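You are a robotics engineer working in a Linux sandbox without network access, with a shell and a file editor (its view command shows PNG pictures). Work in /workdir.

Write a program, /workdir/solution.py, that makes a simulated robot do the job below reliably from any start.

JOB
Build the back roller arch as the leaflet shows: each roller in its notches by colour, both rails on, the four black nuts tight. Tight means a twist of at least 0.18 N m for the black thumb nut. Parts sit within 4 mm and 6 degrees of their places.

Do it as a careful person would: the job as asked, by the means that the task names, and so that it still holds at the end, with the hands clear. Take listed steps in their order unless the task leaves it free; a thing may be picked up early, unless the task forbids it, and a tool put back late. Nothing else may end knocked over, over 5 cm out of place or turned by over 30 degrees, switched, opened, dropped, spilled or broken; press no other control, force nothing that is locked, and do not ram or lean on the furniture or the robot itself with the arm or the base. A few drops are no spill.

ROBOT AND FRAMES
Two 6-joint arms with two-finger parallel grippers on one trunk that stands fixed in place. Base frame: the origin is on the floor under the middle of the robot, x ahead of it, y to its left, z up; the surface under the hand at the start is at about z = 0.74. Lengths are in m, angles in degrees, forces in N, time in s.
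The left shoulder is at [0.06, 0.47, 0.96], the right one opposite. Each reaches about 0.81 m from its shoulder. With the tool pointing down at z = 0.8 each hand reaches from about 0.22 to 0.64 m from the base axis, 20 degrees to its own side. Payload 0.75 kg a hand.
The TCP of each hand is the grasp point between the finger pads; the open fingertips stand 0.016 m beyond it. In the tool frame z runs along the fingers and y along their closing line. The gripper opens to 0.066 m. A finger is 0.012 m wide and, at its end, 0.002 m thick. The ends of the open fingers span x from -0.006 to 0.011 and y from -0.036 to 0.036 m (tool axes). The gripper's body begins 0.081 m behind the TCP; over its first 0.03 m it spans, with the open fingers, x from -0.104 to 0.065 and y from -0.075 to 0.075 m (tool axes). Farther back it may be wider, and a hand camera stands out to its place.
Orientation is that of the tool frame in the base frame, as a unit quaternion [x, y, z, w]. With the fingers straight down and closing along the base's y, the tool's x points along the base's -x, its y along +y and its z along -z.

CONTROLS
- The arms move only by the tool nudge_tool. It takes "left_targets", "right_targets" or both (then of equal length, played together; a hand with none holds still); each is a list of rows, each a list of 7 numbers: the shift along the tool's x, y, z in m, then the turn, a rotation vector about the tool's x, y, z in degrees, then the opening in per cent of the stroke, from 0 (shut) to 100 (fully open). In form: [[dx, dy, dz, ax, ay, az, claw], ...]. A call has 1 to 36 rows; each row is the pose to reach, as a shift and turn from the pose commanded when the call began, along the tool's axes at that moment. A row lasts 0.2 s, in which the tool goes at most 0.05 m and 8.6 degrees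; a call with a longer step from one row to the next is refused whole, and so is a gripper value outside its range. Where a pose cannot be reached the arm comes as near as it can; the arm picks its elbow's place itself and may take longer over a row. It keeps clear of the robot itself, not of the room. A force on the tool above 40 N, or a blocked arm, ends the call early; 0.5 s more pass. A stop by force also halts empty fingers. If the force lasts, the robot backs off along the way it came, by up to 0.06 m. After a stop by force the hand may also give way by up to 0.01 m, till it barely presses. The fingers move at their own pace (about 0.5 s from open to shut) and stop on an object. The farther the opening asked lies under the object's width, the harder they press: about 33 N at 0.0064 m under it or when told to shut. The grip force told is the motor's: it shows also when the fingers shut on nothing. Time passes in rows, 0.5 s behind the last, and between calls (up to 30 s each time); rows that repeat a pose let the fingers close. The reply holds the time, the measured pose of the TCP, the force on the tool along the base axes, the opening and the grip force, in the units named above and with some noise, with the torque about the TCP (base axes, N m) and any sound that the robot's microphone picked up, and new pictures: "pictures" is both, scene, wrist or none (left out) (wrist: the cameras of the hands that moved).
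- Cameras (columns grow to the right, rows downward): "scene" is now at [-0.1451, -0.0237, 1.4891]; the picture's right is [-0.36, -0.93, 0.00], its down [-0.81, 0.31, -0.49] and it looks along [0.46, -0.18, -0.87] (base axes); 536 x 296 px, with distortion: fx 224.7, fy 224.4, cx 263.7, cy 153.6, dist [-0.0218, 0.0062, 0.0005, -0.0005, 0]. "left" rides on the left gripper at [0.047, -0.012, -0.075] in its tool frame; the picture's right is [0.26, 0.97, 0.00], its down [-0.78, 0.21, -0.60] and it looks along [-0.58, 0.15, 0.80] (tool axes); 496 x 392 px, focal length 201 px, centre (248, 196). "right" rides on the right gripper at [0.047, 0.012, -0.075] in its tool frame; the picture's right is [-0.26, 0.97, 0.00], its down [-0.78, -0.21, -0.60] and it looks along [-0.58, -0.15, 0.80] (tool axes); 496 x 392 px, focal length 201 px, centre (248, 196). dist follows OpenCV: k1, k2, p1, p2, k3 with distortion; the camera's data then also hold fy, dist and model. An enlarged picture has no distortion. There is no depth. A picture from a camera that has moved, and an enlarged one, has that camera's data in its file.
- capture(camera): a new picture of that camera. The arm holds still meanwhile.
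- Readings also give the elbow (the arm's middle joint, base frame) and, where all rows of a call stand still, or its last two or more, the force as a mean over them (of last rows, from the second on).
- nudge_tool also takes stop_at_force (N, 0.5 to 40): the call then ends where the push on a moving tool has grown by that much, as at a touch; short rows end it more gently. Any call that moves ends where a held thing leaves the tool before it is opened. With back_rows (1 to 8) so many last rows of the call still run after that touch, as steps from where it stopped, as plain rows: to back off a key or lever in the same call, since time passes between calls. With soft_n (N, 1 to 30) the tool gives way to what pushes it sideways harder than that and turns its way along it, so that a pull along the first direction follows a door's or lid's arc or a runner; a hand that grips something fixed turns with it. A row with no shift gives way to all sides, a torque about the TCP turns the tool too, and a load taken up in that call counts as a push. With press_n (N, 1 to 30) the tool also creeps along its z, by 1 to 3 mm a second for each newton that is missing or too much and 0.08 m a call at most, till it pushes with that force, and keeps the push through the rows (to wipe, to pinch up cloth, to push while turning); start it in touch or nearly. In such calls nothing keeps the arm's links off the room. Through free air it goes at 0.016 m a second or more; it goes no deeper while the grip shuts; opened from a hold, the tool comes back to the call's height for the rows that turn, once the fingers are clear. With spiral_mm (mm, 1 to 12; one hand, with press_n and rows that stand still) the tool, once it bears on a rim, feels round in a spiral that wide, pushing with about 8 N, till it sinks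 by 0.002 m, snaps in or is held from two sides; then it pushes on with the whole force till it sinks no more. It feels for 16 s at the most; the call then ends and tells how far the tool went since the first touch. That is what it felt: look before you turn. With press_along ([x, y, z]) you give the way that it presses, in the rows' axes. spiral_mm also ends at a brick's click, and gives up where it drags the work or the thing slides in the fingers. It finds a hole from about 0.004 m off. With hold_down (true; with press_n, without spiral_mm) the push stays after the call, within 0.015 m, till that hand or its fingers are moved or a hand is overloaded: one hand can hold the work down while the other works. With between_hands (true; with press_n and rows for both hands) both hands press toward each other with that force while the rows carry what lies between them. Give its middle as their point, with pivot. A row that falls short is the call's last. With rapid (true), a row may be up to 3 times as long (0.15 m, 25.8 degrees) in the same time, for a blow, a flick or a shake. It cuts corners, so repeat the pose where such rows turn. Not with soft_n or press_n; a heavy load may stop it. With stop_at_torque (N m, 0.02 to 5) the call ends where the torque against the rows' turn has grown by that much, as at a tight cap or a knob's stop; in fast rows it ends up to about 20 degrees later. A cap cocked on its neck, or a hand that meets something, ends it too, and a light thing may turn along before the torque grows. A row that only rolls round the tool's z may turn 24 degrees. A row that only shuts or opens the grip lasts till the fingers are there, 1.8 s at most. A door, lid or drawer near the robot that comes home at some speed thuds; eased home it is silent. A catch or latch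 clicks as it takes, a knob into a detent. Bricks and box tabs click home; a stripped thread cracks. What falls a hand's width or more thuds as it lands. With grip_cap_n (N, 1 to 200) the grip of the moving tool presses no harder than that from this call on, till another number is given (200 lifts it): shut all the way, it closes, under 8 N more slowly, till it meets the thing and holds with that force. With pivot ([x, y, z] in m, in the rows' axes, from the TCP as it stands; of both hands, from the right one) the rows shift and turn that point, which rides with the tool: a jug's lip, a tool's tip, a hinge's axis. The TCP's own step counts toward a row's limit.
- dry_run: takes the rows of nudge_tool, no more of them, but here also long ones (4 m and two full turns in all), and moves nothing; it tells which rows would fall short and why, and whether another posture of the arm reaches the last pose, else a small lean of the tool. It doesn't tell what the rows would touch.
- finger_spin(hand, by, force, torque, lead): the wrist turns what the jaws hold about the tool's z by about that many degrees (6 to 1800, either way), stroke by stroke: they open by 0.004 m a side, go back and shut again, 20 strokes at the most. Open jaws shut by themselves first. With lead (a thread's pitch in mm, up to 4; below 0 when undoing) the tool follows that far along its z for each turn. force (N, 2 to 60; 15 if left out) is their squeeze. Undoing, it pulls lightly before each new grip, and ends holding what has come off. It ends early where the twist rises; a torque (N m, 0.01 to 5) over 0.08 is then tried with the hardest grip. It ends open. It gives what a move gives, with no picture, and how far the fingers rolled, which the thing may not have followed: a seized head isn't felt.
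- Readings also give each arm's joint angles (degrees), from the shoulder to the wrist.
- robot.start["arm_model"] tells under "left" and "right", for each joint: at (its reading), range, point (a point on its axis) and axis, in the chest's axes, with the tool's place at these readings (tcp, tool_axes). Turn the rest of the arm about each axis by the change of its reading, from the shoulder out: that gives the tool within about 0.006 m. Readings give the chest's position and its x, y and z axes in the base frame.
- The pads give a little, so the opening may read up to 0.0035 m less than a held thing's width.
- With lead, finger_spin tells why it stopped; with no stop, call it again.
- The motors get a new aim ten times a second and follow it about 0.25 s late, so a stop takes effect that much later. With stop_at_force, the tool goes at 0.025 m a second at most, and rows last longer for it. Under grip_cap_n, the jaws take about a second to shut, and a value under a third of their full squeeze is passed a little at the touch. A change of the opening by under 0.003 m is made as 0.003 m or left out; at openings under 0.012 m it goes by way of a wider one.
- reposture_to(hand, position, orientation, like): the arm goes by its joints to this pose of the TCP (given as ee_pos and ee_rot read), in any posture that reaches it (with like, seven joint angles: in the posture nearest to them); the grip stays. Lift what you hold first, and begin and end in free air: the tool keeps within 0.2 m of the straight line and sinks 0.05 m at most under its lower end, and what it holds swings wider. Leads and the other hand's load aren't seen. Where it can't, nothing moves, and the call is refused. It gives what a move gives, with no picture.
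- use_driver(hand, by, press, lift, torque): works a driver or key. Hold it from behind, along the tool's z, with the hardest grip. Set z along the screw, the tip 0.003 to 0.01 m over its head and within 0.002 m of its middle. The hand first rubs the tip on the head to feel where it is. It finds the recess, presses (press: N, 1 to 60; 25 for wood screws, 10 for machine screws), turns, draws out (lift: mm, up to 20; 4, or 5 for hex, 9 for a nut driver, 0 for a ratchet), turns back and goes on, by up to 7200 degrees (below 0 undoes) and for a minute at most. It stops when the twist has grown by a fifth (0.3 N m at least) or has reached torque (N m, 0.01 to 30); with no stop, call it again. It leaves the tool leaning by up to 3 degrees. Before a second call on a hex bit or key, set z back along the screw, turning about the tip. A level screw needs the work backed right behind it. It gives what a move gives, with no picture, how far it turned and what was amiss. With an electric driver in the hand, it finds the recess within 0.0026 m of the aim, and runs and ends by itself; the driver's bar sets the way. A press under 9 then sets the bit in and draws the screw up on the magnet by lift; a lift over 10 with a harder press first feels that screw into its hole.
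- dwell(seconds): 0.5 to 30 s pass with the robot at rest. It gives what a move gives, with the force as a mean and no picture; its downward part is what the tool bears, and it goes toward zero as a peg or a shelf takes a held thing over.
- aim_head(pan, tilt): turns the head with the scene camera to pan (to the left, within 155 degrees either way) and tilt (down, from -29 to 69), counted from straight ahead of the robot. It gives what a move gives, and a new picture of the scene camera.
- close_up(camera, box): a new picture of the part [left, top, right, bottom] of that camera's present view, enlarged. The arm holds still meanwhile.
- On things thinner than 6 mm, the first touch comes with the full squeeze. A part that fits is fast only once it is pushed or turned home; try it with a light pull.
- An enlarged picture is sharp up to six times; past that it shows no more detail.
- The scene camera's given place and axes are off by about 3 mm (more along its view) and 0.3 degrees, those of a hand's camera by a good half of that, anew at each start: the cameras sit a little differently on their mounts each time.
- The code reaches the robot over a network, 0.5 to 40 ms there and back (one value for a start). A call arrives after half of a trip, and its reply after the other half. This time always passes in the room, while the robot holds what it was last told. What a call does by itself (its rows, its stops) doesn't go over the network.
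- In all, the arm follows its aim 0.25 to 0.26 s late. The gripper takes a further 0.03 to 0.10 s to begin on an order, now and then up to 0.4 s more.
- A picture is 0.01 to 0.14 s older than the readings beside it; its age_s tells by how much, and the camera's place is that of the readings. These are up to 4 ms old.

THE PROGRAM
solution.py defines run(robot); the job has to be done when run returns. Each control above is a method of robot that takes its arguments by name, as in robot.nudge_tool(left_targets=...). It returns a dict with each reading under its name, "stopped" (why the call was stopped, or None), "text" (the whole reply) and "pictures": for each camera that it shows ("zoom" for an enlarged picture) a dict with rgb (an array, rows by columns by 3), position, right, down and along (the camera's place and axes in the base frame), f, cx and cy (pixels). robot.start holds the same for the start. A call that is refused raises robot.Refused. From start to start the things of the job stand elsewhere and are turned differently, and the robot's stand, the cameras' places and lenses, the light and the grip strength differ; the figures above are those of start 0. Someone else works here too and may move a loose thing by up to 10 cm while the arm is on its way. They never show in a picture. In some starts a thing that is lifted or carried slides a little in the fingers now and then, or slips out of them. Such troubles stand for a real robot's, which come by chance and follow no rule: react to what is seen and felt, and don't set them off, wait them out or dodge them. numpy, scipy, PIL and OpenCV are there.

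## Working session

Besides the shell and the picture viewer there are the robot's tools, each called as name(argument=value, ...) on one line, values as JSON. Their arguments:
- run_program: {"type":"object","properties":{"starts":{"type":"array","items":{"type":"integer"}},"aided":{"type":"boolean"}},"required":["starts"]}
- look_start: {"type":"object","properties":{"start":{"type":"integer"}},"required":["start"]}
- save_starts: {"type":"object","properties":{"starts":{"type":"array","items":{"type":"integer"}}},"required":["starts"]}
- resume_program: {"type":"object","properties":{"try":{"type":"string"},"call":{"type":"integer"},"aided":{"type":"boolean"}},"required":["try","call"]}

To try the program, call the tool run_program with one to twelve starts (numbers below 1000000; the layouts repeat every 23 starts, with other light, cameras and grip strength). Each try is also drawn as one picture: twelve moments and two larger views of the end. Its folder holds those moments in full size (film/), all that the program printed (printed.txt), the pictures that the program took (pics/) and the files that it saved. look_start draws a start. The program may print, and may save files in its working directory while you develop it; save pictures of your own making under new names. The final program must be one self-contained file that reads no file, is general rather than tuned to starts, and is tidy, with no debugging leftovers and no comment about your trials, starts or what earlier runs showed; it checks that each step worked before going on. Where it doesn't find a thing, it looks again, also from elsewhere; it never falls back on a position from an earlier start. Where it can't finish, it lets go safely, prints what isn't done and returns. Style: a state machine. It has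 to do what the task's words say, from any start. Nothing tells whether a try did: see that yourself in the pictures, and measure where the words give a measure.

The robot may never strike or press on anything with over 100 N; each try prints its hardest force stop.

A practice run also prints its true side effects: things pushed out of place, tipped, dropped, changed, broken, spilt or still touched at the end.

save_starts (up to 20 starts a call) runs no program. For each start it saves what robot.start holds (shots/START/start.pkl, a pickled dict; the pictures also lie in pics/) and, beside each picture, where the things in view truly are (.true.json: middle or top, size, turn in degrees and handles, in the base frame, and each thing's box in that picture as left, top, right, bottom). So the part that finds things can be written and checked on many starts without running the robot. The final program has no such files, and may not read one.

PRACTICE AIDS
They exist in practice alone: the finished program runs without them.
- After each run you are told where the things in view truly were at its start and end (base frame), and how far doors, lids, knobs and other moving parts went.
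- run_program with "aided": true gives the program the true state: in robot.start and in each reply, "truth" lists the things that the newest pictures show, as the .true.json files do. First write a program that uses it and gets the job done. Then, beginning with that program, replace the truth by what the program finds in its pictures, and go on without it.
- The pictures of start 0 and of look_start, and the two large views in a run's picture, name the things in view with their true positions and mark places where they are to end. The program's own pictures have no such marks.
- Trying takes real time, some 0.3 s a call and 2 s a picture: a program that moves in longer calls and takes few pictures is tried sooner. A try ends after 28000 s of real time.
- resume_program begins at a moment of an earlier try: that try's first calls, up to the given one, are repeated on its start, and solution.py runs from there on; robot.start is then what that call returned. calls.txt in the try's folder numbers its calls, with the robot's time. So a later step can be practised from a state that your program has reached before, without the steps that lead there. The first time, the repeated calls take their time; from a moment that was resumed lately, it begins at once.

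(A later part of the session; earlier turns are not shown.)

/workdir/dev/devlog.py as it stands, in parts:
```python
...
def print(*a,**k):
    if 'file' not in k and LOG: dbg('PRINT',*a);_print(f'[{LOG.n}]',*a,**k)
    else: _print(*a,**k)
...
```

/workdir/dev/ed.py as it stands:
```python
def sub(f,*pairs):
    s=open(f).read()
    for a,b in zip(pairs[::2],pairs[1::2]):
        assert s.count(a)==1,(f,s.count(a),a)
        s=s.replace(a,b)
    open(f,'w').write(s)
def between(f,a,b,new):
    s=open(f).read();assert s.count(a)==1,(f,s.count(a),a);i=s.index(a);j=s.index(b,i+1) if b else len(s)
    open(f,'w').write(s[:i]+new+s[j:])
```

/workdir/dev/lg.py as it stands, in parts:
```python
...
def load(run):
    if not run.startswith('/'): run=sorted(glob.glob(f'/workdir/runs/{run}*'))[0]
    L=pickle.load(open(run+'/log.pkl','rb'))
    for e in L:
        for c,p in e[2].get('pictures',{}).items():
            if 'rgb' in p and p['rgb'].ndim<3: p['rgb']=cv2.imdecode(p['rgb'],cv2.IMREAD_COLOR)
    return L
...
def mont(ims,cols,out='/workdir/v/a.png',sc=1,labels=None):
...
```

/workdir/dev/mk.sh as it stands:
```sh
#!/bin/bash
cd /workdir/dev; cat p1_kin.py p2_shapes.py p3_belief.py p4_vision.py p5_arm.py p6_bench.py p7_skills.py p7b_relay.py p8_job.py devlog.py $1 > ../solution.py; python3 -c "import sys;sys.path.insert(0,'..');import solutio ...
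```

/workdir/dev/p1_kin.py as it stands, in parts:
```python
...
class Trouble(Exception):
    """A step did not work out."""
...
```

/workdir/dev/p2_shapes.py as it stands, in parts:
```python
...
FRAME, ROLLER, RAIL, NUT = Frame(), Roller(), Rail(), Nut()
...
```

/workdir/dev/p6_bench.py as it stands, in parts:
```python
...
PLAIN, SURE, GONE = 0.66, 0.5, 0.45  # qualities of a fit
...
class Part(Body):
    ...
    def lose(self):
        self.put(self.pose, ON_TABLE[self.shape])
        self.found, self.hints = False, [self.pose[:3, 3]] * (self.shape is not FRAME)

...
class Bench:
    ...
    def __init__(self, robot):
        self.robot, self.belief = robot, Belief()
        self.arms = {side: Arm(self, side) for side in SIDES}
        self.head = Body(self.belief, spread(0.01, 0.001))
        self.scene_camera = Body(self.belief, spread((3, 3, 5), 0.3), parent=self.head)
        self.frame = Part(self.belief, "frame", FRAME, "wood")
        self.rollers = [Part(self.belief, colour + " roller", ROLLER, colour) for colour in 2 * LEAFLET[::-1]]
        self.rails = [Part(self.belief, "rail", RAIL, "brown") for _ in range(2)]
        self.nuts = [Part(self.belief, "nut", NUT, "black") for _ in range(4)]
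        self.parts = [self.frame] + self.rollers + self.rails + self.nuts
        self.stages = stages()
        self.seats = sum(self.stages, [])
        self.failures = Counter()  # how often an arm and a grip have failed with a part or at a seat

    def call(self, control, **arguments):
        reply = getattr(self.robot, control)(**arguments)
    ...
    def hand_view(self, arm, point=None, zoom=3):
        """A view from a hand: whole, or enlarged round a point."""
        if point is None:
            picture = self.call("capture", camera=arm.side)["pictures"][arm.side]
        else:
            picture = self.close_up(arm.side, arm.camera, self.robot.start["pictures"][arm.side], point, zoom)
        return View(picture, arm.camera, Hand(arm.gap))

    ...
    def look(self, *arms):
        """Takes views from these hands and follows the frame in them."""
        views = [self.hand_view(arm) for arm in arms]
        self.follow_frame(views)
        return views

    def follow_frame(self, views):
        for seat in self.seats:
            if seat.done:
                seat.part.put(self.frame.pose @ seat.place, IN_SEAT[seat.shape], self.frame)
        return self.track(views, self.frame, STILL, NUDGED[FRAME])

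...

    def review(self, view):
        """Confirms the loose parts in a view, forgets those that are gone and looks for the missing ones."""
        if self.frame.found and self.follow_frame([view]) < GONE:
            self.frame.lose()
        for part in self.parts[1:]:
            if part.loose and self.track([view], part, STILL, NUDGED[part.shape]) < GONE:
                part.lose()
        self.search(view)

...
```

View /workdir/runs/024_start59/film.png

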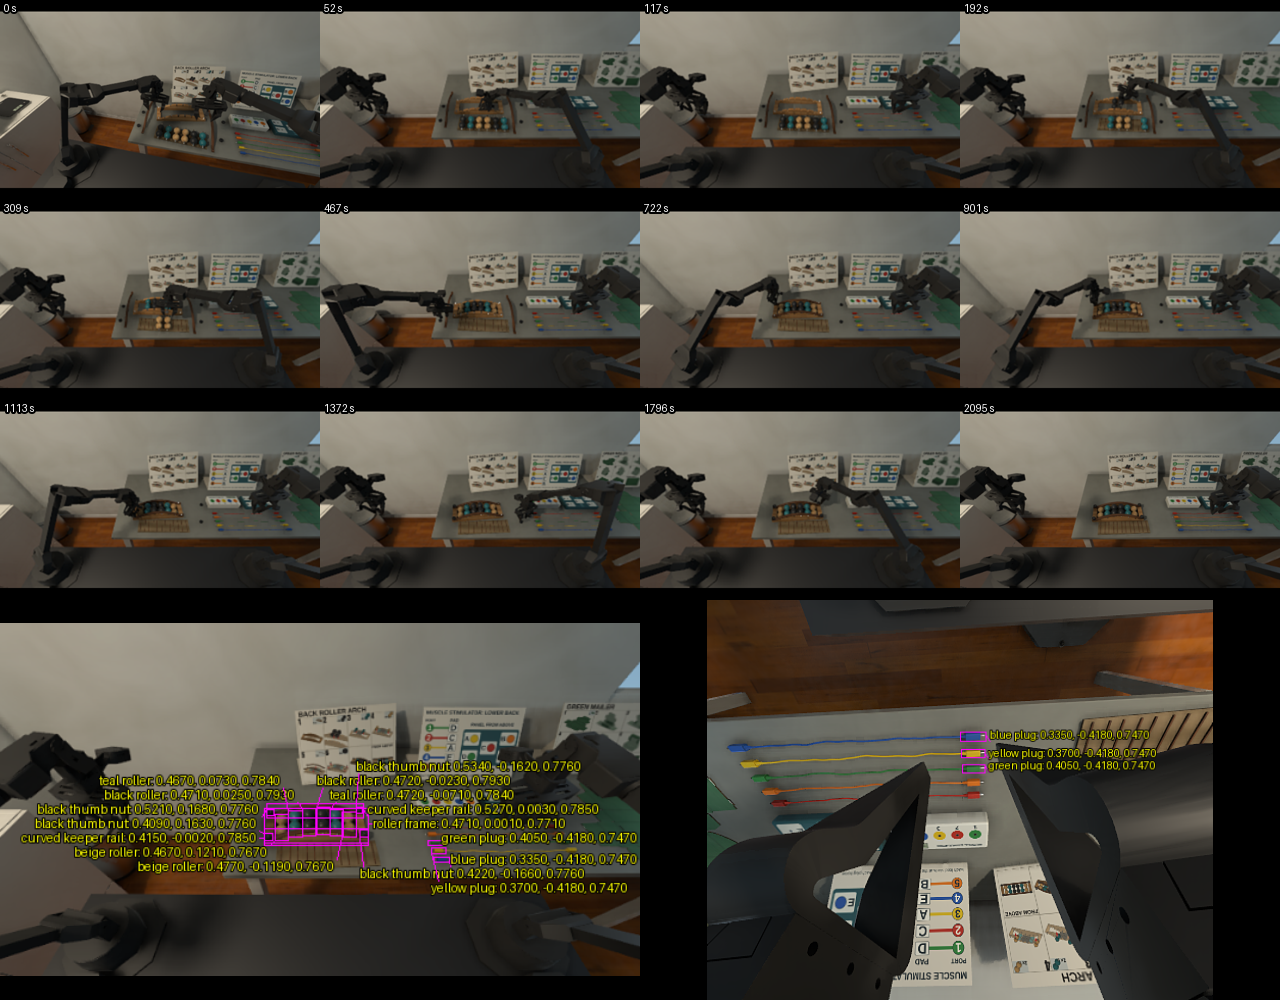

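View /workdir/start0/pics/000_scene.png

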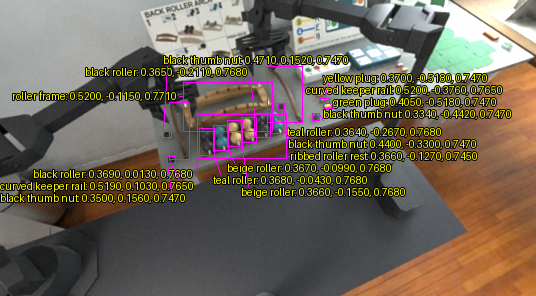

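```bash
cd /workdir/dev; cat > q11.py <<'E'
from lg import *
ims=[];lab=[]
for run in sorted(glob.glob('/workdir/runs/024*'))[:12]:
    L=pickle.load(open(run+'/log.pkl','rb'))
    e=[e for e in L if e[0]=='close_up' and e[1]['camera']=='scene'][0]
    im=cv2.imdecode(list(e[2]['pictures'].values())[0]['rgb'],cv2.IMREAD_COLOR)
    print(im.shape); ims.append(im[:im.shape[0]//2]);lab.append(run[-7:])
mont(ims,3,sc=0.8,labels=lab)
E
python3 q11.py | head -1
```

```text
(294, 536, 3)
```

View /workdir/v/a.png

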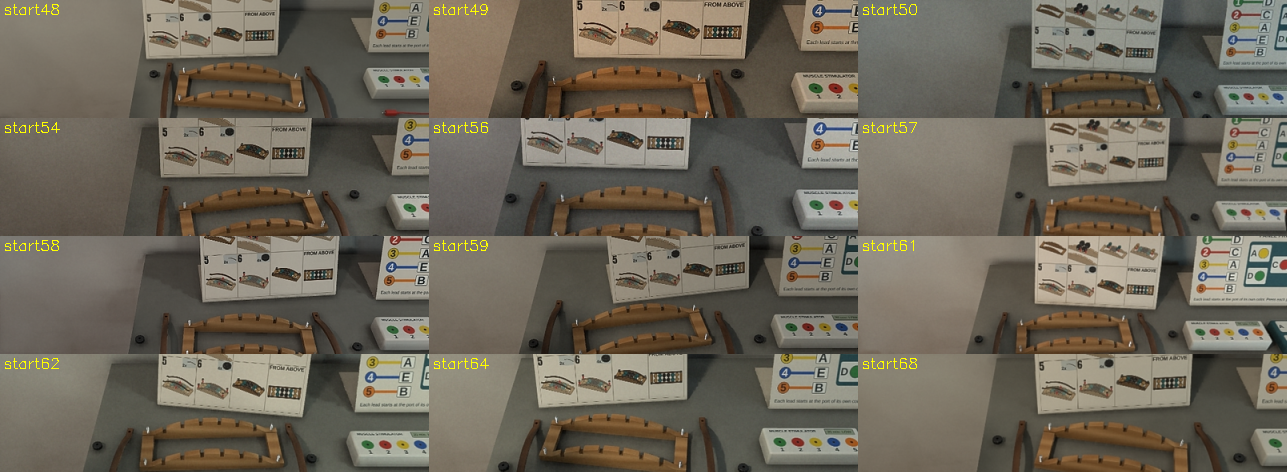

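```bash
cd /workdir/dev; cat > q11.py <<'E'
from lg import *
import sys
ims=[];lab=[];T=None
for run in sorted(sum([glob.glob('/workdir/runs/%s*'%a) for a in sys.argv[1:]],[])):
    L=pickle.load(open(run+'/log.pkl','rb'))
    e=[e for e in L if e[0]=='close_up' and e[1]['camera']=='scene'][0]
    im=cv2.imdecode(list(e[2]['pictures'].values())[0]['rgb'],cv2.IMREAD_COLOR)
    g=cv2.cvtColor(im,cv2.COLOR_RGB2GRAY)
    if T is None:
        L0=pickle.load(open('/workdir/runs/024_start48/log.pkl','rb'));e0=[e for e in L0 if e[0]=='close_up' and e[1]['camera']=='scene'][0]
        T=cv2.cvtColor(cv2.imdecode(list(e0[2]['pictures'].values())[0]['rgb'],cv2.IMREAD_COLOR),cv2.COLOR_RGB2GRAY)[26:58,296:346]
    best=max(((cv2.minMaxLoc(cv2.matchTemplate(g[:110],cv2.resize(T,None,fx=s,fy=s),cv2.TM_CCOEFF_NORMED)),s) for s in(0.9,1,1.1,1.2,1.3)),key=lambda b:b[0][1])
    (x,y),s=best[0][3],best[1]
    c=im[max(0,y-4):y+int(38*s),x-6:x+int(56*s)].astype(np.float32);c=np.clip(c*220/np.percentile(c,85,axis=(0,1)),0,255).astype(np.uint8)
    ims.append(cv2.resize(c,(248,168),interpolation=cv2.INTER_CUBIC));lab.append(run[-7:])
mont(ims,6,sc=0.85,labels=lab)
E
python3 q11.py 024
```

```text
(no output)
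```

View /workdir/v/a.png

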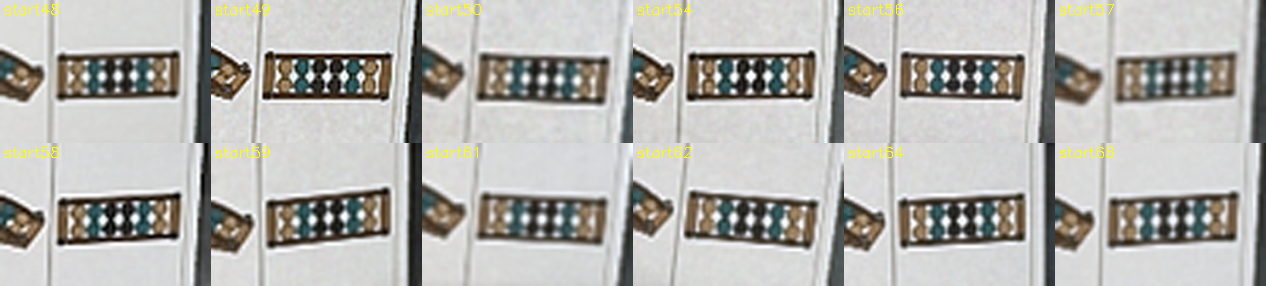

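```bash
cd /workdir/dev; cat > edit7.py <<'E'
from ed import *
sub('p6_bench.py','''        views = [self.hand_view(arm) for arm in arms]
        self.follow_frame(views)
        return views
''','''        views = [self.hand_view(arm) for arm in arms]
        quality = self.follow_frame(views)
        self.misfits = 0 if quality > SURE else self.misfits + (quality < 0.8 * GONE)
        if self.misfits > 1:
            self.misfits = 0
            raise Trouble("the frame is not where it was")
        return views
''','''        self.failures = Counter()  # how often an arm and a grip have failed with a part or at a seat
''','''        self.failures = Counter()  # how often an arm and a grip have failed with a part or at a seat
        self.misfits = 0  # views in a row that have not shown the frame in its place
''','''        """Confirms the loose parts in a view, forgets those that are gone and looks for the missing ones."""
        if self.frame.found and self.follow_frame([view]) < GONE:
            self.frame.lose()
''','''        """Confirms the parts in a view, forgets those that are gone and looks for the missing ones."""
        quality = self.follow_frame([view]) if self.frame.found else np.nan
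        if quality < GONE:
            self.frame.lose()
        elif quality > SURE and view.camera is self.scene_camera:
            self.confirm_seats(view)
''','''    def review(self, view):
''','''    def confirm_seats(self, view):
        """Opens the seats again from which a roller or a rail has gone."""
        for seat in self.seats:
            if seat.done and seat.shape is not NUT:
                fit = self.fit(view, seat.part)
                if fit.count > 40 and fit.quality < GONE:
                    seat.part.lose()
                    seat.part, seat.done = None, False

    def review(self, view):
''')
E
python3 edit7.py; ./mk.sh; cat mock.py | head -60
```

```text
"""kinematic mock: perfect vision and following; random joint offsets"""
import sys,traceback
from offplan import *
class Lg: n=0;t=0;notes=[('track',0,'',1.,np.zeros(6),'')]
S.LOG=Lg
OUT=[];CUR={}
def dbg(*a):
    if a[0] in('Skill.plan',):
        nm=''.join(x[0] for x in a[1].split()[:-1])+a[1].split()[-1][:2]
        sk=type(CUR['job'].skill).__name__
        if 'Relay' in sk: OUT.append(f'RELAY:{nm}{a[2][0].upper()}{a[4]:.0f}({a[8]},{a[9]})')
        elif a[4]>(12 if 'near rail' in a[1] else 3.6) : OUT.append(f'{nm}{a[2][0].upper()}{a[4]:.0f}g{a[6]}({a[8]},{a[9]}{","+str(a[10]) if a[10] else ""})')
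    elif a[0]=='EndDraw.work': OUT.append(f'D{a[1][0]}{a[2][0]:.0f}/{a[2][5]:.0f}')
    elif a[0]=='stroke' and a[4]<110: OUT.append(f'span{a[4]:.0f}')
S.dbg=S.say=dbg
def pr(*a,**k):
    if 'Trouble' in a[0]:
        tb=traceback.extract_tb(a[1].__traceback__);OUT.append('T['+'>'.join(f.name for f in tb if f.name not in('g','run','assemble','work'))+']')
    else: OUT.append(a[0][:40])
S.print=pr
def check(arm,path):
    b=arm.bench;worst=(1,'')
    for q in path:
        t=arm.pose_at(q)
        c=b.clearance(apply(t,GRIPPER_BODY))
        if c<worst[0]: worst=(c,'body')
        pts=apply(t,np.vstack([GRIPPER_BODY,fingers(round(arm.claw or arm.gap,3)).probes[::5]]))
        c=-b.intrusion(pts[len(GRIPPER_BODY):],getattr(CUR['job'].skill,'part',None))+.004
        if c<worst[0]: worst=(c,'finger')
        for p in b.parts[1:]:
            if p.parent is arm: pts=np.vstack([pts,apply(t@p.mean,p.shape.corners)])
        o=b.other(arm);c=-Hand(OPEN,True).depths(apply(inv(o.pose),pts)).max()-.005
        if c<worst[0]: worst=(c,'other')
        near=(np.abs(pts[:,1]-CUR['yc'])<.2)
        if near.any():
            c=(CUR['lx']+(pts[near,2]-TABLE_Z)*.25-pts[near,0]).min()
            if c<worst[0]: worst=(c,'leaflet')
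    if worst[0]<0: OUT.append(f'!{worst[1]}{worst[0]*1000:.0f}@'+'>'.join(f.name for f in traceback.extract_stack()[-6:-2] if f.name not in('g','run','assemble','work')))
def follow(arm,path,press=0.,**o):
    check(arm,path[::2] if 'stop_at_torque' not in o else path[::6])
    q0=np.array([arm.q]+list(path))
    if np.abs(np.diff(q0,axis=0)).max()>25*DEG: OUT.append('!jump')
    arm.q=path[-1]
    if 'stop_at_torque' in o and CUR['job'].skill.miss()[2]<.0005: raise Stopped('torque')
Arm.follow=follow
def settle(arm,target,*a): arm.q=arm.reach(target)
Arm.settle=settle
def set_claw(arm,opening,*a,**k):
    arm.claw=float(np.clip(opening,0,OPEN));arm.gap=arm.claw or np.mean(CUR['job'].skill.grip.width)
Arm.set_claw=set_claw
Bench.track=lambda *a:.8
Bench.hand_view=lambda *a:None
Bench.review=lambda *a:None
Bench.aim_head=Bench.scene_view=lambda *a:None
NutFit.twist=lambda s:.4
_pick=Skill.pick
def pick(s,t):
    _pick(s,t)
    if s.part.shape is not FRAME: s.part.mean=PINCH@untwist(CUR['rng'].normal(size=6)*[.001,0,.001,0,.03,0])@inv(PINCH)@s.part.mean
Skill.pick=pick
```

run_program(starts=[46,47,51,52,53,55,60,63,65,66,67,84])

```text
start 46: the program ran to its end; ended at 2185 s after 1016 calls; force stops 0; side effects: none; picture: runs/026_start46/film.png
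truly, at the start (base frame, m): roller frame middle [0.52, -0.115, 0.771], turned -90.0 degrees; beige roller middle [0.367, -0.099, 0.768], turned -91.0 degrees; teal roller middle [0.364, -0.267, 0.768], turned -91.0 degrees; black roller middle [0.369, 0.013, 0.768], turned -91.0 degrees; black roller middle [0.365, -0.211, 0.768], turned -91.0 degrees; teal roller middle [0.368, -0.043, 0.768], turned -91.0 degrees; beige roller middle [0.366, -0.155, 0.768], turned -91.0 degrees; curved keeper rail middle [0.519, 0.103, 0.765], turned 0.0 degrees; curved keeper rail middle [0.52, -0.376, 0.765], turned 0.0 degrees; black thumb nut middle [0.35, 0.156, 0.747], turned 55.0 degrees; black thumb nut middle [0.471, 0.152, 0.747], turned -51.0 degrees; black thumb nut middle [0.334, -0.442, 0.747], turned -178.0 degrees; black thumb nut middle [0.44, -0.33, 0.747], turned 2.0 degrees; ribbed roller rest middle [0.366, -0.127, 0.745], turned -91.0 degrees
truly, at the end (base frame, m): roller frame middle [0.469, -0.108, 0.771], turned -87.0 degrees; beige roller middle [0.464, 0.012, 0.767], turned -87.0 degrees; teal roller middle [0.473, -0.18, 0.784], turned -88.0 degrees; black roller middle [0.469, -0.084, 0.793], turned -87.0 degrees; black roller middle [0.47, -0.132, 0.793], turned -88.0 degrees; teal roller middle [0.468, -0.036, 0.785], turned -87.0 degrees; beige roller middle [0.476, -0.228, 0.767], turned -87.0 degrees; curved keeper rail middle [0.413, -0.11, 0.785], turned -87.0 degrees; curved keeper rail middle [0.526, -0.105, 0.785], turned 93.0 degrees; black thumb nut middle [0.406, 0.055, 0.776], turned 81.0 degrees; black thumb nut middle [0.517, 0.06, 0.776], turned -25.0 degrees; black thumb nut middle [0.421, -0.275, 0.776], turned -116.0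 degrees; black thumb nut middle [0.533, -0.27, 0.776], turned 40.0 degrees; blue plug middle [0.335, -0.518, 0.747], turned -90.0 degrees; yellow plug middle [0.37, -0.518, 0.747], turned -90.0 degrees; green plug middle [0.405, -0.518, 0.747], turned -90.0 degrees
[1016] The arch is built.
[1016] t 2183.7 cpu 165

start 47: the program ran to its end; ended at 2055 s after 881 calls; force stops 0; side effects: none; picture: runs/026_start47/film.png
truly, at the start (base frame, m): roller frame middle [0.574, -0.106, 0.771], turned -89.0 degrees; beige roller middle [0.364, -0.069, 0.768], turned -90.0 degrees; teal roller middle [0.365, -0.237, 0.768], turned -90.0 degrees; black roller middle [0.363, 0.043, 0.768], turned -90.0 degrees; black roller middle [0.364, -0.181, 0.768], turned -90.0 degrees; teal roller middle [0.363, -0.013, 0.768], turned -90.0 degrees; beige roller middle [0.364, -0.125, 0.768], turned -90.0 degrees; curved keeper rail middle [0.513, 0.114, 0.765], turned 3.0 degrees; curved keeper rail middle [0.494, -0.358, 0.765], turned -13.0 degrees; black thumb nut middle [0.484, 0.171, 0.747], turned 135.0 degrees; black thumb nut middle [0.628, 0.167, 0.747], turned 179.0 degrees; black thumb nut middle [0.433, -0.444, 0.747], turned 111.0 degrees; black thumb nut middle [0.63, -0.45, 0.747], turned 137.0 degrees; ribbed roller rest middle [0.364, -0.097, 0.745], turned -90.0 degrees; yellow plug middle [0.37, -0.518, 0.747], turned -90.0 degrees; green plug middle [0.405, -0.518, 0.747], turned -90.0 degrees
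truly, at the end (base frame, m): roller frame middle [0.468, -0.099, 0.771], turned -85.0 degrees; beige roller middle [0.459, 0.021, 0.767], turned -85.0 degrees; teal roller middle [0.474, -0.17, 0.784], turned -86.0 degrees; black roller middle [0.467, -0.074, 0.793], turned -86.0 degrees; black roller middle [0.469, -0.123, 0.793], turned -86.0 degrees; teal roller middle [0.463, -0.027, 0.785], turned -86.0 degrees; beige roller middle [0.479, -0.218, 0.767], turned -86.0 degrees; curved keeper rail middle [0.412, -0.103, 0.785], turned -86.0 degrees; curved keeper rail middle [0.523, -0.094, 0.785], turned 95.0 degrees; black thumb nut middle [0.399, 0.061, 0.776], turned 32.0 degrees; black thumb nut middle [0.511, 0.07, 0.776], turned -155.0 degrees; black thumb nut middle [0.425, -0.268, 0.776], turned 58.0 degrees; black thumb nut middle [0.537, -0.259, 0.776], turned 78.0 degrees; blue plug middle [0.335, -0.518, 0.747], turned -90.0 degrees; yellow plug middle [0.37, -0.518, 0.747], turned -90.0 degrees; green plug middle [0.405, -0.518, 0.747], turned -90.0 degrees
[881] The arch is built.
[881] t 2053.5 cpu 141

start 51: the program ran to its end; ended at 2302 s after 1057 calls; force stops 0; side effects: none; picture: runs/026_start51/film.png
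truly, at the start (base frame, m): roller frame middle [0.599, 0.038, 0.771], turned -100.0 degrees; beige roller middle [0.406, 0.075, 0.768], turned -95.0 degrees; teal roller middle [0.391, -0.092, 0.768], turned -95.0 degrees; black roller middle [0.417, 0.187, 0.768], turned -95.0 degrees; black roller middle [0.396, -0.036, 0.768], turned -95.0 degrees; teal roller middle [0.411, 0.131, 0.768], turned -95.0 degrees; beige roller middle [0.401, 0.019, 0.768], turned -95.0 degrees; curved keeper rail middle [0.496, 0.256, 0.765], turned 0.0 degrees; curved keeper rail middle [0.522, -0.19, 0.765], turned 0.0 degrees; black thumb nut middle [0.358, 0.301, 0.747], turned 148.0 degrees; black thumb nut middle [0.617, 0.311, 0.747], turned 122.0 degrees; black thumb nut middle [0.471, -0.285, 0.747], turned 65.0 degrees; black thumb nut middle [0.582, -0.232, 0.747], turned -50.0 degrees; ribbed roller rest middle [0.404, 0.047, 0.745], turned -95.0 degrees; blue plug middle [0.335, -0.368, 0.747], turned -90.0 degrees; yellow plug middle [0.37, -0.368, 0.747], turned -90.0 degrees
truly, at the end (base frame, m): roller frame middle [0.484, 0.034, 0.771], turned -92.0 degrees; beige roller middle [0.489, 0.154, 0.767], turned -92.0 degrees; teal roller middle [0.483, -0.037, 0.785], turned -93.0 degrees; black roller middle [0.485, 0.058, 0.793], turned -92.0 degrees; black roller middle [0.485, 0.01, 0.793], turned -92.0 degrees; teal roller middle [0.487, 0.106, 0.784], turned -92.0 degrees; beige roller middle [0.48, -0.086, 0.767], turned -92.0 degrees; curved keeper rail middle [0.54, 0.032, 0.785], turned -92.0 degrees; curved keeper rail middle [0.428, 0.037, 0.785], turned 88.0 degrees; black thumb nut middle [0.435, 0.202, 0.776], turned -170.0 degrees; black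 thumb nut middle [0.547, 0.197, 0.776], turned 146.0 degrees; black thumb nut middle [0.421, -0.128, 0.776], turned 3.0 degrees; black thumb nut middle [0.533, -0.133, 0.776], turned 1.0 degrees; blue plug middle [0.335, -0.368, 0.747], turned -90.0 degrees; yellow plug middle [0.37, -0.368, 0.747], turned -90.0 degrees; green plug middle [0.405, -0.368, 0.747], turned -90.0 degrees
[1057] The arch is built.
[1057] t 2301.3 cpu 158

start 52: the program ran to its end; ended at 2328 s after 1123 calls; force stops 0; side effects: none; picture: runs/026_start52/film.png
truly, at the start (base frame, m): roller frame middle [0.568, -0.009, 0.771], turned -93.0 degrees; beige roller middle [0.39, 0.016, 0.768], turned -88.0 degrees; teal roller middle [0.394, -0.152, 0.768], turned -88.0 degrees; black roller middle [0.387, 0.128, 0.768], turned -88.0 degrees; black roller middle [0.393, -0.096, 0.768], turned -88.0 degrees; teal roller middle [0.388, 0.072, 0.768], turned -88.0 degrees; beige roller middle [0.391, -0.04, 0.768], turned -88.0 degrees; curved keeper rail middle [0.505, 0.2, 0.765], turned 0.0 degrees; curved keeper rail middle [0.522, -0.265, 0.765], turned -6.0 degrees; black thumb nut middle [0.399, 0.241, 0.747], turned 17.0 degrees; black thumb nut middle [0.589, 0.246, 0.747], turned -9.0 degrees; black thumb nut middle [0.381, -0.343, 0.747], turned 27.0 degrees; black thumb nut middle [0.497, -0.34, 0.747], turned 64.0 degrees; ribbed roller rest middle [0.39, -0.012, 0.745], turned -88.0 degrees; blue plug middle [0.335, -0.418, 0.747], turned -90.0 degrees; yellow plug middle [0.37, -0.418, 0.747], turned -90.0 degrees
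truly, at the end (base frame, m): roller frame middle [0.486, -0.011, 0.771], turned -86.0 degrees; beige roller middle [0.478, 0.109, 0.767], turned -86.0 degrees; teal roller middle [0.492, -0.082, 0.784], turned -86.0 degrees; black roller middle [0.485, 0.014, 0.793], turned -87.0 degrees; black roller middle [0.488, -0.034, 0.793], turned -86.0 degrees; teal roller middle [0.482, 0.061, 0.785], turned -87.0 degrees; beige roller middle [0.495, -0.13, 0.767], turned -86.0 degrees; curved keeper rail middle [0.542, -0.007, 0.785], turned -86.0 degrees; curved keeper rail middle [0.43, -0.014, 0.785], turned 94.0 degrees; black thumb nut middle [0.42, 0.15, 0.776], turned -96.0 degrees; black thumb nut middle [0.532, 0.157, 0.776], turned -116.0 degrees; black thumb nut middle [0.441, -0.179, 0.776], turned 79.0 degrees; black thumb nut middle [0.553, -0.172, 0.776], turned 35.0 degrees; blue plug middle [0.335, -0.418, 0.747], turned -90.0 degrees; yellow plug middle [0.37, -0.418, 0.747], turned -90.0 degrees; green plug middle [0.405, -0.418, 0.747], turned -90.0 degrees
[316] Trouble: the rail does not go over the studs
[586] Trouble: the nut is not on its stud
[1123] The arch is built.
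[1123] t 2326.7 cpu 206

start 53: the program ran to its end; ended at 2427 s after 1125 calls; force stops 0; side effects: none; picture: runs/026_start53/film.png
truly, at the start (base frame, m): roller frame middle [0.58, -0.074, 0.771], turned -97.0 degrees; beige roller middle [0.391, -0.037, 0.768], turned -91.0 degrees; teal roller middle [0.388, -0.205, 0.768], turned -91.0 degrees; black roller middle [0.394, 0.075, 0.768], turned -91.0 degrees; black roller middle [0.389, -0.149, 0.768], turned -91.0 degrees; teal roller middle [0.393, 0.019, 0.768], turned -91.0 degrees; beige roller middle [0.39, -0.093, 0.768], turned -91.0 degrees; curved keeper rail middle [0.523, 0.147, 0.765], turned 1.0 degrees; curved keeper rail middle [0.494, -0.301, 0.765], turned 2.0 degrees; black thumb nut middle [0.443, 0.206, 0.747], turned -162.0 degrees; black thumb nut middle [0.662, 0.205, 0.747], turned -149.0 degrees; black thumb nut middle [0.473, -0.362, 0.747], turned 100.0 degrees; black thumb nut middle [0.743, -0.296, 0.747], turned -178.0 degrees; ribbed roller rest middle [0.391, -0.065, 0.745], turned -91.0 degrees
truly, at the end (base frame, m): roller frame middle [0.499, -0.063, 0.771], turned -86.0 degrees; beige roller middle [0.492, 0.056, 0.767], turned -86.0 degrees; teal roller middle [0.503, -0.135, 0.784], turned -87.0 degrees; black roller middle [0.498, -0.039, 0.793], turned -87.0 degrees; black roller middle [0.502, -0.087, 0.793], turned -86.0 degrees; teal roller middle [0.494, 0.008, 0.785], turned -86.0 degrees; beige roller middle [0.505, -0.184, 0.767], turned -87.0 degrees; curved keeper rail middle [0.444, -0.067, 0.785], turned -86.0 degrees; curved keeper rail middle [0.555, -0.06, 0.785], turned 94.0 degrees; black thumb nut middle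 [0.432, 0.098, 0.776], turned 94.0 degrees; black thumb nut middle [0.544, 0.105, 0.776], turned -131.0 degrees; black thumb nut middle [0.453, -0.232, 0.776], turned 151.0 degrees; black thumb nut middle [0.565, -0.225, 0.776], turned -118.0 degrees; blue plug middle [0.335, -0.468, 0.747], turned -90.0 degrees; yellow plug middle [0.37, -0.468, 0.747], turned -90.0 degrees; green plug middle [0.405, -0.468, 0.747], turned -90.0 degrees
[123] Trouble: the black roller does not go into its notches
[238] Trouble: stopped in row 6 (left hand): the held thing left the tool; the commanded pose is now the measured one
[976] Trouble: no way to reach the next place
[1125] The arch is built.
[1125] t 2425.3 cpu 194

start 55: the program ran to its end; ended at 2309 s after 1053 calls; force stops 0; side effects: none; picture: runs/026_start55/film.png
truly, at the start (base frame, m): roller frame middle [0.617, -0.132, 0.771], turned -90.0 degrees; beige roller middle [0.434, -0.075, 0.768], turned -87.0 degrees; teal roller middle [0.443, -0.242, 0.768], turned -87.0 degrees; black roller middle [0.428, 0.037, 0.768], turned -87.0 degrees; black roller middle [0.44, -0.186, 0.768], turned -87.0 degrees; teal roller middle [0.431, -0.019, 0.768], turned -87.0 degrees; beige roller middle [0.437, -0.131, 0.768], turned -87.0 degrees; curved keeper rail middle [0.561, 0.112, 0.765], turned 1.0 degrees; curved keeper rail middle [0.549, -0.341, 0.765], turned 1.0 degrees; black thumb nut middle [0.488, 0.159, 0.747], turned -107.0 degrees; black thumb nut middle [0.562, 0.164, 0.747], turned 110.0 degrees; black thumb nut middle [0.481, -0.395, 0.747], turned 151.0 degrees; black thumb nut middle [0.651, -0.398, 0.747], turned 140.0 degrees; ribbed roller rest middle [0.435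, -0.103, 0.745], turned -87.0 degrees
truly, at the end (base frame, m): roller frame middle [0.516, -0.099, 0.771], turned -87.0 degrees; beige roller middle [0.509, 0.02, 0.767], turned -86.0 degrees; teal roller middle [0.521, -0.172, 0.784], turned -87.0 degrees; black roller middle [0.515, -0.076, 0.793], turned -87.0 degrees; black roller middle [0.517, -0.124, 0.793], turned -87.0 degrees; teal roller middle [0.513, -0.028, 0.785], turned -87.0 degrees; beige roller middle [0.524, -0.22, 0.767], turned -87.0 degrees; curved keeper rail middle [0.459, -0.103, 0.785], turned -87.0 degrees; curved keeper rail middle [0.571, -0.096, 0.785], turned 93.0 degrees; black thumb nut middle [0.45, 0.062, 0.776], turned -85.0 degrees; black thumb nut middle [0.562, 0.069, 0.776], turned 112.0 degrees; black thumb nut middle [0.469, -0.267, 0.776], turned 85.0 degrees; black thumb nut middle [0.581, -0.261, 0.776], turned 157.0 degrees; blue plug middle [0.385, -0.518, 0.747], turned -90.0 degrees; yellow plug middle [0.42, -0.518, 0.747], turned -90.0 degrees; green plug middle [0.455, -0.518, 0.747], turned -90.0 degrees
[1053] The arch is built.
[1053] t 2307.4 cpu 168

start 60: the program ran to its end; ended at 2308 s after 1065 calls; force stops 0; side effects: none; picture: runs/026_start60/film.png
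truly, at the start (base frame, m): roller frame middle [0.589, -0.019, 0.771], turned 98.0 degrees; beige roller middle [0.388, 0.015, 0.768], turned -95.0 degrees; teal roller middle [0.373, -0.153, 0.768], turned -95.0 degrees; black roller middle [0.398, 0.126, 0.768], turned -95.0 degrees; black roller middle [0.378, -0.097, 0.768], turned -95.0 degrees; teal roller middle [0.393, 0.07, 0.768], turned -95.0 degrees; beige roller middle [0.383, -0.041, 0.768], turned -95.0 degrees; curved keeper rail middle [0.488, 0.196, 0.765], turned 0.0 degrees; curved keeper rail middle [0.505, -0.24, 0.765], turned 0.0 degrees; black thumb nut middle [0.351, 0.241, 0.747], turned 62.0 degrees; black thumb nut middle [0.711, 0.199, 0.747], turned -49.0 degrees; black thumb nut middle [0.515, -0.289, 0.747], turned -179.0 degrees; black thumb nut middle [0.563, -0.306, 0.747], turned -115.0 degrees; ribbed roller rest middle [0.385, -0.013, 0.745], turned -95.0 degrees; blue plug middle [0.335, -0.418, 0.747], turned -90.0 degrees; yellow plug middle [0.37, -0.418, 0.747], turned -90.0 degrees
truly, at the end (base frame, m): roller frame middle [0.481, -0.002, 0.771], turned 94.0 degrees; beige roller middle [0.471, 0.117, 0.767], turned -86.0 degrees; teal roller middle [0.488, -0.074, 0.785], turned -86.0 degrees; black roller middle [0.478, 0.022, 0.793], turned -86.0 degrees; black roller middle [0.483, -0.026, 0.793], turned -86.0 degrees; teal roller middle [0.475, 0.07, 0.785], turned -86.0 degrees; beige roller middle [0.492, -0.121, 0.767], turned -86.0 degrees; curved keeper rail middle [0.538, 0.002, 0.785], turned -86.0 degrees; curved keeper rail middle [0.425, -0.006, 0.785], turned 94.0 degrees; black thumb nut middle [0.413, 0.158, 0.776], turned 102.0 degrees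; black thumb nut middle [0.524, 0.167, 0.776], turned -10.0 degrees; black thumb nut middle [0.438, -0.171, 0.776], turned -123.0 degrees; black thumb nut middle [0.55, -0.162, 0.776], turned -58.0 degrees; blue plug middle [0.335, -0.418, 0.747], turned -90.0 degrees; yellow plug middle [0.37, -0.418, 0.747], turned -90.0 degrees; green plug middle [0.405, -0.418, 0.747], turned -90.0 degrees
[824] Trouble: no way to reach the next place
[1065] The arch is built.
[1065] t 2306.8 cpu 175

start 63: the program ran to its end; ended at 2363 s after 1062 calls; force stops 0; side effects: none; picture: runs/026_start63/film.png
truly, at the start (base frame, m): roller frame middle [0.609, 0.081, 0.771], turned -86.0 degrees; beige roller middle [0.438, 0.124, 0.768], turned -93.0 degrees; teal roller middle [0.43, -0.043, 0.768], turned -93.0 degrees; black roller middle [0.443, 0.236, 0.768], turned -93.0 degrees; black roller middle [0.432, 0.013, 0.768], turned -93.0 degrees; teal roller middle [0.44, 0.18, 0.768], turned -93.0 degrees; beige roller middle [0.435, 0.069, 0.768], turned -93.0 degrees; curved keeper rail middle [0.556, 0.319, 0.765], turned -1.0 degrees; curved keeper rail middle [0.607, -0.148, 0.765], turned -4.0 degrees; black thumb nut middle [0.606, 0.37, 0.747], turned 24.0 degrees; black thumb nut middle [0.679, 0.362, 0.747], turned -88.0 degrees; black thumb nut middle [0.447, -0.206, 0.747], turned 62.0 degrees; black thumb nut middle [0.725, -0.235, 0.747], turned -85.0 degrees; ribbed roller rest middle [0.436, 0.097, 0.745], turned -93.0 degrees; blue plug middle [0.385, -0.318, 0.747], turned -90.0 degrees; yellow plug middle [0.42, -0.318, 0.747], turned -90.0 degrees
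truly, at the end (base frame, m): roller frame middle [0.516, 0.08, 0.771], turned -92.0 degrees; beige roller middle [0.52, 0.199, 0.767], turned -92.0 degrees; teal roller middle [0.516, 0.007, 0.785], turned -92.0 degrees; black roller middle [0.516, 0.103, 0.793], turned -92.0 degrees; black roller middle [0.516, 0.055, 0.793], turned -92.0 degrees; teal roller middle [0.517, 0.151, 0.785], turned -92.0 degrees; beige roller middle [0.513, -0.041, 0.767], turned -92.0 degrees; curved keeper rail middle [0.572, 0.078, 0.785], turned -92.0 degrees; curved keeper rail middle [0.46, 0.081, 0.785], turned 88.0 degrees; black thumb nut middle [0.465, 0.246, 0.776], turned 127.0 degrees; black thumb nut middle [0.577, 0.243, 0.776], turned -65.0 degrees; black thumb nut middle [0.455, -0.084, 0.776], turned -43.0 degrees; black thumb nut middle [0.567, -0.087, 0.776], turned -41.0 degrees; blue plug middle [0.385, -0.318, 0.747], turned -90.0 degrees; yellow plug middle [0.42, -0.318, 0.747], turned -90.0 degrees; green plug middle [0.455, -0.318, 0.747], turned -90.0 degrees
[898] Trouble: the nut is not on its stud
[1062] The arch is built.
[1062] t 2361.7 cpu 161

start 65: the program ran to its end; ended at 2244 s after 1027 calls; force stops 0; side effects: none; picture: runs/026_start65/film.png
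truly, at the start (base frame, m): roller frame middle [0.568, -0.026, 0.771], turned -90.0 degrees; beige roller middle [0.419, 0.028, 0.768], turned -92.0 degrees; teal roller middle [0.412, -0.14, 0.768], turned -92.0 degrees; black roller middle [0.423, 0.14, 0.768], turned -92.0 degrees; black roller middle [0.414, -0.084, 0.768], turned -92.0 degrees; teal roller middle [0.421, 0.084, 0.768], turned -92.0 degrees; beige roller middle [0.416, -0.028, 0.768], turned -92.0 degrees; curved keeper rail middle [0.582, 0.209, 0.765], turned 2.0 degrees; curved keeper rail middle [0.555, -0.24, 0.765], turned 0.0 degrees; black thumb nut middle [0.496, 0.261, 0.747], turned 157.0 degrees; black thumb nut middle [0.673, 0.133, 0.747], turned 119.0 degrees; black thumb nut middle [0.421, -0.303, 0.747], turned -104.0 degrees; black thumb nut middle [0.692, -0.323, 0.747], turned -143.0 degrees; ribbed roller rest middle [0.417, 0.0, 0.745], turned -92.0 degrees; blue plug middle [0.385, -0.418, 0.747], turned -90.0 degrees; yellow plug middle [0.42, -0.418, 0.747], turned -90.0 degrees
truly, at the end (base frame, m): roller frame middle [0.5, -0.011, 0.771], turned -92.0 degrees; beige roller middle [0.504, 0.109, 0.767], turned -91.0 degrees; teal roller middle [0.499, -0.083, 0.784], turned -92.0 degrees; black roller middle [0.502, 0.012, 0.793], turned -92.0 degrees; black roller middle [0.501, -0.036, 0.793], turned -92.0 degrees; teal roller middle [0.501, 0.06, 0.785], turned -92.0 degrees; beige roller middle [0.498, -0.131, 0.767], turned -92.0 degrees; curved keeper rail middle [0.444, -0.009, 0.785], turned -92.0 degrees; curved keeper rail middle [0.556, -0.013, 0.785], turned 88.0 degrees; black thumb nut middle [0.449, 0.156, 0.776], turned 61.0 degrees; black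 thumb nut middle [0.561, 0.152, 0.776], turned 16.0 degrees; black thumb nut middle [0.439, -0.174, 0.776], turned -66.0 degrees; black thumb nut middle [0.551, -0.178, 0.776], turned -87.0 degrees; blue plug middle [0.385, -0.418, 0.747], turned -90.0 degrees; yellow plug middle [0.42, -0.418, 0.747], turned -90.0 degrees; green plug middle [0.455, -0.418, 0.747], turned -90.0 degrees
[809] Trouble: no way to reach the next place
[1027] The arch is built.
[1027] t 2242.6 cpu 178

start 66: the program ran to its end; ended at 2343 s after 983 calls; force stops 0; side effects: none; picture: runs/026_start66/film.png
truly, at the start (base frame, m): roller frame middle [0.635, 0.076, 0.771], turned -107.0 degrees; beige roller middle [0.414, 0.108, 0.768], turned -91.0 degrees; teal roller middle [0.41, -0.06, 0.768], turned -91.0 degrees; black roller middle [0.416, 0.22, 0.768], turned -91.0 degrees; black roller middle [0.411, -0.004, 0.768], turned -91.0 degrees; teal roller middle [0.415, 0.164, 0.768], turned -91.0 degrees; beige roller middle [0.412, 0.052, 0.768], turned -91.0 degrees; curved keeper rail middle [0.555, 0.308, 0.765], turned 2.0 degrees; curved keeper rail middle [0.534, -0.165, 0.765], turned 2.0 degrees; black thumb nut middle [0.452, 0.377, 0.747], turned 7.0 degrees; black thumb nut middle [0.755, 0.354, 0.747], turned 169.0 degrees; black thumb nut middle [0.419, -0.227, 0.747], turned 116.0 degrees; black thumb nut middle [0.697, -0.223, 0.747], turned -166.0 degrees; ribbed roller rest middle [0.413, 0.08, 0.745], turned -91.0 degrees; blue plug middle [0.385, -0.318, 0.747], turned -90.0 degrees; yellow plug middle [0.42, -0.318, 0.747], turned -90.0 degrees
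truly, at the end (base frame, m): roller frame middle [0.509, 0.054, 0.771], turned -90.0 degrees; beige roller middle [0.509, 0.174, 0.767], turned -90.0 degrees; teal roller middle [0.509, -0.017, 0.785], turned -90.0 degrees; black roller middle [0.507, 0.078, 0.793], turned -90.0 degrees; black roller middle [0.509, 0.03, 0.793], turned -90.0 degrees; teal roller middle [0.508, 0.126, 0.784], turned -90.0 degrees; beige roller middle [0.508, -0.066, 0.767], turned -90.0 degrees; curved keeper rail middle [0.565, 0.054, 0.785], turned -90.0 degrees; curved keeper rail middle [0.452, 0.054, 0.785], turned 90.0 degrees; black thumb nut middle [0.453, 0.219, 0.776], turned -92.0 degrees; black thumb nut middle [0.565, 0.219, 0.776], turned 24.0 degrees; black thumb nut middle [0.452, -0.111, 0.776], turned 31.0 degrees; black thumb nut middle [0.564, -0.111, 0.776], turned -124.0 degrees; blue plug middle [0.385, -0.318, 0.747], turned -90.0 degrees; yellow plug middle [0.42, -0.318, 0.747], turned -90.0 degrees; green plug middle [0.455, -0.318, 0.747], turned -90.0 degrees
[762] Trouble: no way to reach the next place
[983] The arch is built.
[983] t 2341.4 cpu 156

start 67: the program ran to its end; ended at 2422 s after 1149 calls; force stops 0; side effects: none; picture: runs/026_start67/film.png
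truly, at the start (base frame, m): roller frame middle [0.543, -0.124, 0.771], turned 86.0 degrees; beige roller middle [0.366, -0.074, 0.768], turned -86.0 degrees; teal roller middle [0.379, -0.242, 0.768], turned -86.0 degrees; black roller middle [0.358, 0.037, 0.768], turned -86.0 degrees; black roller middle [0.375, -0.186, 0.768], turned -86.0 degrees; teal roller middle [0.362, -0.019, 0.768], turned -86.0 degrees; beige roller middle [0.371, -0.13, 0.768], turned -86.0 degrees; curved keeper rail middle [0.455, 0.1, 0.765], turned 0.0 degrees; curved keeper rail middle [0.433, -0.336, 0.765], turned 1.0 degrees; black thumb nut middle [0.316, 0.151, 0.747], turned -8.0 degrees; black thumb nut middle [0.622, 0.148, 0.747], turned 29.0 degrees; black thumb nut middle [0.402, -0.379, 0.747], turned 83.0 degrees; black thumb nut middle [0.507, -0.441, 0.747], turned -118.0 degrees; ribbed roller rest middle [0.368, -0.102, 0.745], turned -86.0 degrees; yellow plug middle [0.32, -0.518, 0.747], turned -90.0 degrees; green plug middle [0.355, -0.518, 0.747], turned -90.0 degrees
truly, at the end (base frame, m): roller frame middle [0.483, -0.112, 0.771], turned 100.0 degrees; beige roller middle [0.463, 0.006, 0.767], turned -80.0 degrees; teal roller middle [0.496, -0.183, 0.784], turned -80.0 degrees; black roller middle [0.48, -0.088, 0.793], turned -80.0 degrees; black roller middle [0.487, -0.136, 0.793], turned -80.0 degrees; teal roller middle [0.471, -0.042, 0.785], turned -80.0 degrees; beige roller middle [0.505, -0.231, 0.767], turned -80.0 degrees; curved keeper rail middle [0.427, -0.122, 0.785], turned -80.0 degrees; curved keeper rail middle [0.539, -0.103, 0.785], turned 100.0 degrees; black thumb nut middle [0.399, 0.04, 0.776], turned 34.0 degrees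; black thumb nut middle [0.509, 0.06, 0.776], turned 27.0 degrees; black thumb nut middle [0.456, -0.285, 0.776], turned 125.0 degrees; black thumb nut middle [0.567, -0.265, 0.776], turned -79.0 degrees; blue plug middle [0.285, -0.518, 0.747], turned -90.0 degrees; yellow plug middle [0.32, -0.518, 0.747], turned -90.0 degrees; green plug middle [0.355, -0.518, 0.747], turned -90.0 degrees
[745] Trouble: the nut does not go onto the stud
[1149] The arch is built.
[1149] t 2421.2 cpu 178

start 84: the program ran to its end; ended at 2118 s after 925 calls; force stops 0; side effects: none; picture: runs/026_start84/film.png
truly, at the start (base frame, m): roller frame middle [0.578, -0.032, 0.771], turned -86.0 degrees; beige roller middle [0.392, 0.004, 0.768], turned -89.0 degrees; teal roller middle [0.396, -0.164, 0.768], turned -89.0 degrees; black roller middle [0.39, 0.116, 0.768], turned -89.0 degrees; black roller middle [0.394, -0.108, 0.768], turned -89.0 degrees; teal roller middle [0.391, 0.06, 0.768], turned -89.0 degrees; beige roller middle [0.393, -0.052, 0.768], turned -89.0 degrees; curved keeper rail middle [0.513, 0.198, 0.765], turned 1.0 degrees; curved keeper rail middle [0.512, -0.261, 0.765], turned 1.0 degrees; black thumb nut middle [0.47, 0.261, 0.747], turned 178.0 degrees; black thumb nut middle [0.568, 0.268, 0.747], turned 98.0 degrees; black thumb nut middle [0.384, -0.314, 0.747], turned 38.0 degrees; black thumb nut middle [0.593, -0.347, 0.747], turned 80.0 degrees; ribbed roller rest middle [0.393, -0.024, 0.745], turned -89.0 degrees; yellow plug middle [0.37, -0.418, 0.747], turned -90.0 degrees; blue plug middle [0.335, -0.418, 0.747], turned -90.0 degrees
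truly, at the end (base frame, m): roller frame middle [0.476, -0.015, 0.771], turned -91.0 degrees; beige roller middle [0.477, 0.105, 0.767], turned -90.0 degrees; teal roller middle [0.474, -0.087, 0.784], turned -91.0 degrees; black roller middle [0.477, 0.009, 0.793], turned -91.0 degrees; black roller middle [0.475, -0.039, 0.793], turned -91.0 degrees; teal roller middle [0.476, 0.057, 0.785], turned -90.0 degrees; beige roller middle [0.476, -0.135, 0.767], turned -91.0 degrees; curved keeper rail middle [0.532, -0.015, 0.785], turned -91.0 degrees; curved keeper rail middle [0.419, -0.014, 0.785], turned 89.0 degrees; black thumb nut middle [0.422, 0.151, 0.776], turned 50.0 degrees; black thumb nut middle [0.534, 0.15, 0.776], turned 99.0 degrees; black thumb nut middle [0.418, -0.179, 0.776], turned 64.0 degrees; black thumb nut middle [0.53, -0.18, 0.776], turned 125.0 degrees; blue plug middle [0.335, -0.418, 0.747], turned -90.0 degrees; yellow plug middle [0.37, -0.418, 0.747], turned -90.0 degrees; green plug middle [0.405, -0.418, 0.747], turned -90.0 degrees
[925] The arch is built.
[925] t 2116.3 cpu 148
```

```bash
cd /workdir/dev; for r in ../runs/026_*; do echo $r; grep -h tighten $r/dbg.txt | cut -c1-110; done; python3 q11.py 026
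```

```text
../runs/026_start46
[485 t925] tighten [35 24]
[661 t1338] tighten [17 12  6 11 13 27 17 29 31]
[785 t1657] tighten [25 21 31 27]
[1008 t2170] tighten [ 6  7 18 17 17 23 31 36]
../runs/026_start47
[431 t905] tighten [15  7 16 19 29 25 31]
[574 t1265] tighten [21 21 24 29 28]
[694 t1595] tighten [31 27]
[873 t2040] tighten [ 6  6 11 14  6 10 19 16 18 24 28 29]
../runs/026_start51
[495 t1018] tighten [17 16  9 14 13  7 16 20 15 17 14 14 14  9  4  9 13 22 24]
[688 t1451] tighten [10  2  8 16 20 14 23 20 16 19 11 10  6  2 13 23 23 10 15]
[849 t1826] tighten [ 3 10 17 16 25 24 20 12  9 13  0 -2 11 19 21 17 15 10 11]
[1017 t2243] tighten [ 7 18 17 16 23 15 17 10 12  3  2  9 18 22 21 17 18  8 10]
[1049 t2288] tighten [13  9  1  5 19 22 23 15  5  8  8  4  8 14 27 18 19 14  7]
../runs/026_start52
[676 t1238] tighten [20 29 33]
[835 t1628] tighten [17 23 25 20 27 16 16  3  8 21 32 33]
[986 t1986] tighten [26 29 18 14  9  7  9 20 26 36]
[1115 t2313] tighten [14 23 30 30]
../runs/026_start53
[581 t1157] tighten [-2 -4 -5  0 -3  1  6  1  2 -4  0 -2  2 -1  3 -4  4  3  2]
[605 t1198] tighten [16 13 16 13 23 22 23 39]
[769 t1591] tighten [25 18 19 28 32]
[973 t2053] tighten [11 20 11 27 25 33]
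[1117 t2412] tighten [19 25 33]
../runs/026_start55
[481 t984] tighten [23 13 10  3 20 24 32 40]
[615 t1329] tighten [ 9 10 24 29 32]
[745 t1680] tighten [23 20 21 20 13  3 11 21 26 32]
[1044 t2292] tighten [-1 12 22 16 14 25 26 19 25 18 15 10  5  1 16 16 27 14 20]
../runs/026_start60
[516 t1019] tighten [19 23 22 17 14 22 27 38]
[680 t1403] tighten [17 28 20 19 16 15 24 33]
[821 t1763] tighten [17  5 13 24 32]
[1057 t2294] tighten [19 21 16  9 21 26 33]
../runs/026_start63
[529 t1051] tighten [ 9 16 24 33]
[675 t1432] tighten [21 29 23 28 26 37]
[825 t1804] tighten [19 24 21  7 21 22 31 37]
[1054 t2348] tighten [19  9  4 17 24 26 26 24 35]
../runs/026_start65
[529 t1037] tighten [21 23 23 34]
[674 t1396] tighten [41 32]
[806 t1737] tighten [14 22 22 32 30]
[1019 t2229] tighten [23 17 18 14  6  9 23 27 33]
../runs/026_start66
[421 t929] tighten [14 17 13 23 25 23 26 29 30]
[568 t1332] tighten [15 21 25 24 26 33]
[759 t1818] tighten [19 22 22 10 23 22 37]
[975 t2328] tighten [24 21 17  6 17 21 32 31]
../runs/026_start67
[433 t882] tighten [21 27 30]
[586 t1260] tighten [ 3  6 10 12 21 26 30]
[899 t1895] tighten [ 5 10  8 18 17 18 28 22 27 25 18 12 15  6 12 19 27 32]
[1141 t2408] tighten [24 23 17 16 16  7  8  2 -1  9 25 22 18 17 13  5 -2  1 18]
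../runs/026_start84
[499 t1044] tighten [32 28]
[656 t1440] tighten [19 19 24 32 22 26 13 14 11 19 31 32]
[786 t1768] tighten [ 8 17 24 29 29]
[917 t2103] tighten [10 21 26 32]
```

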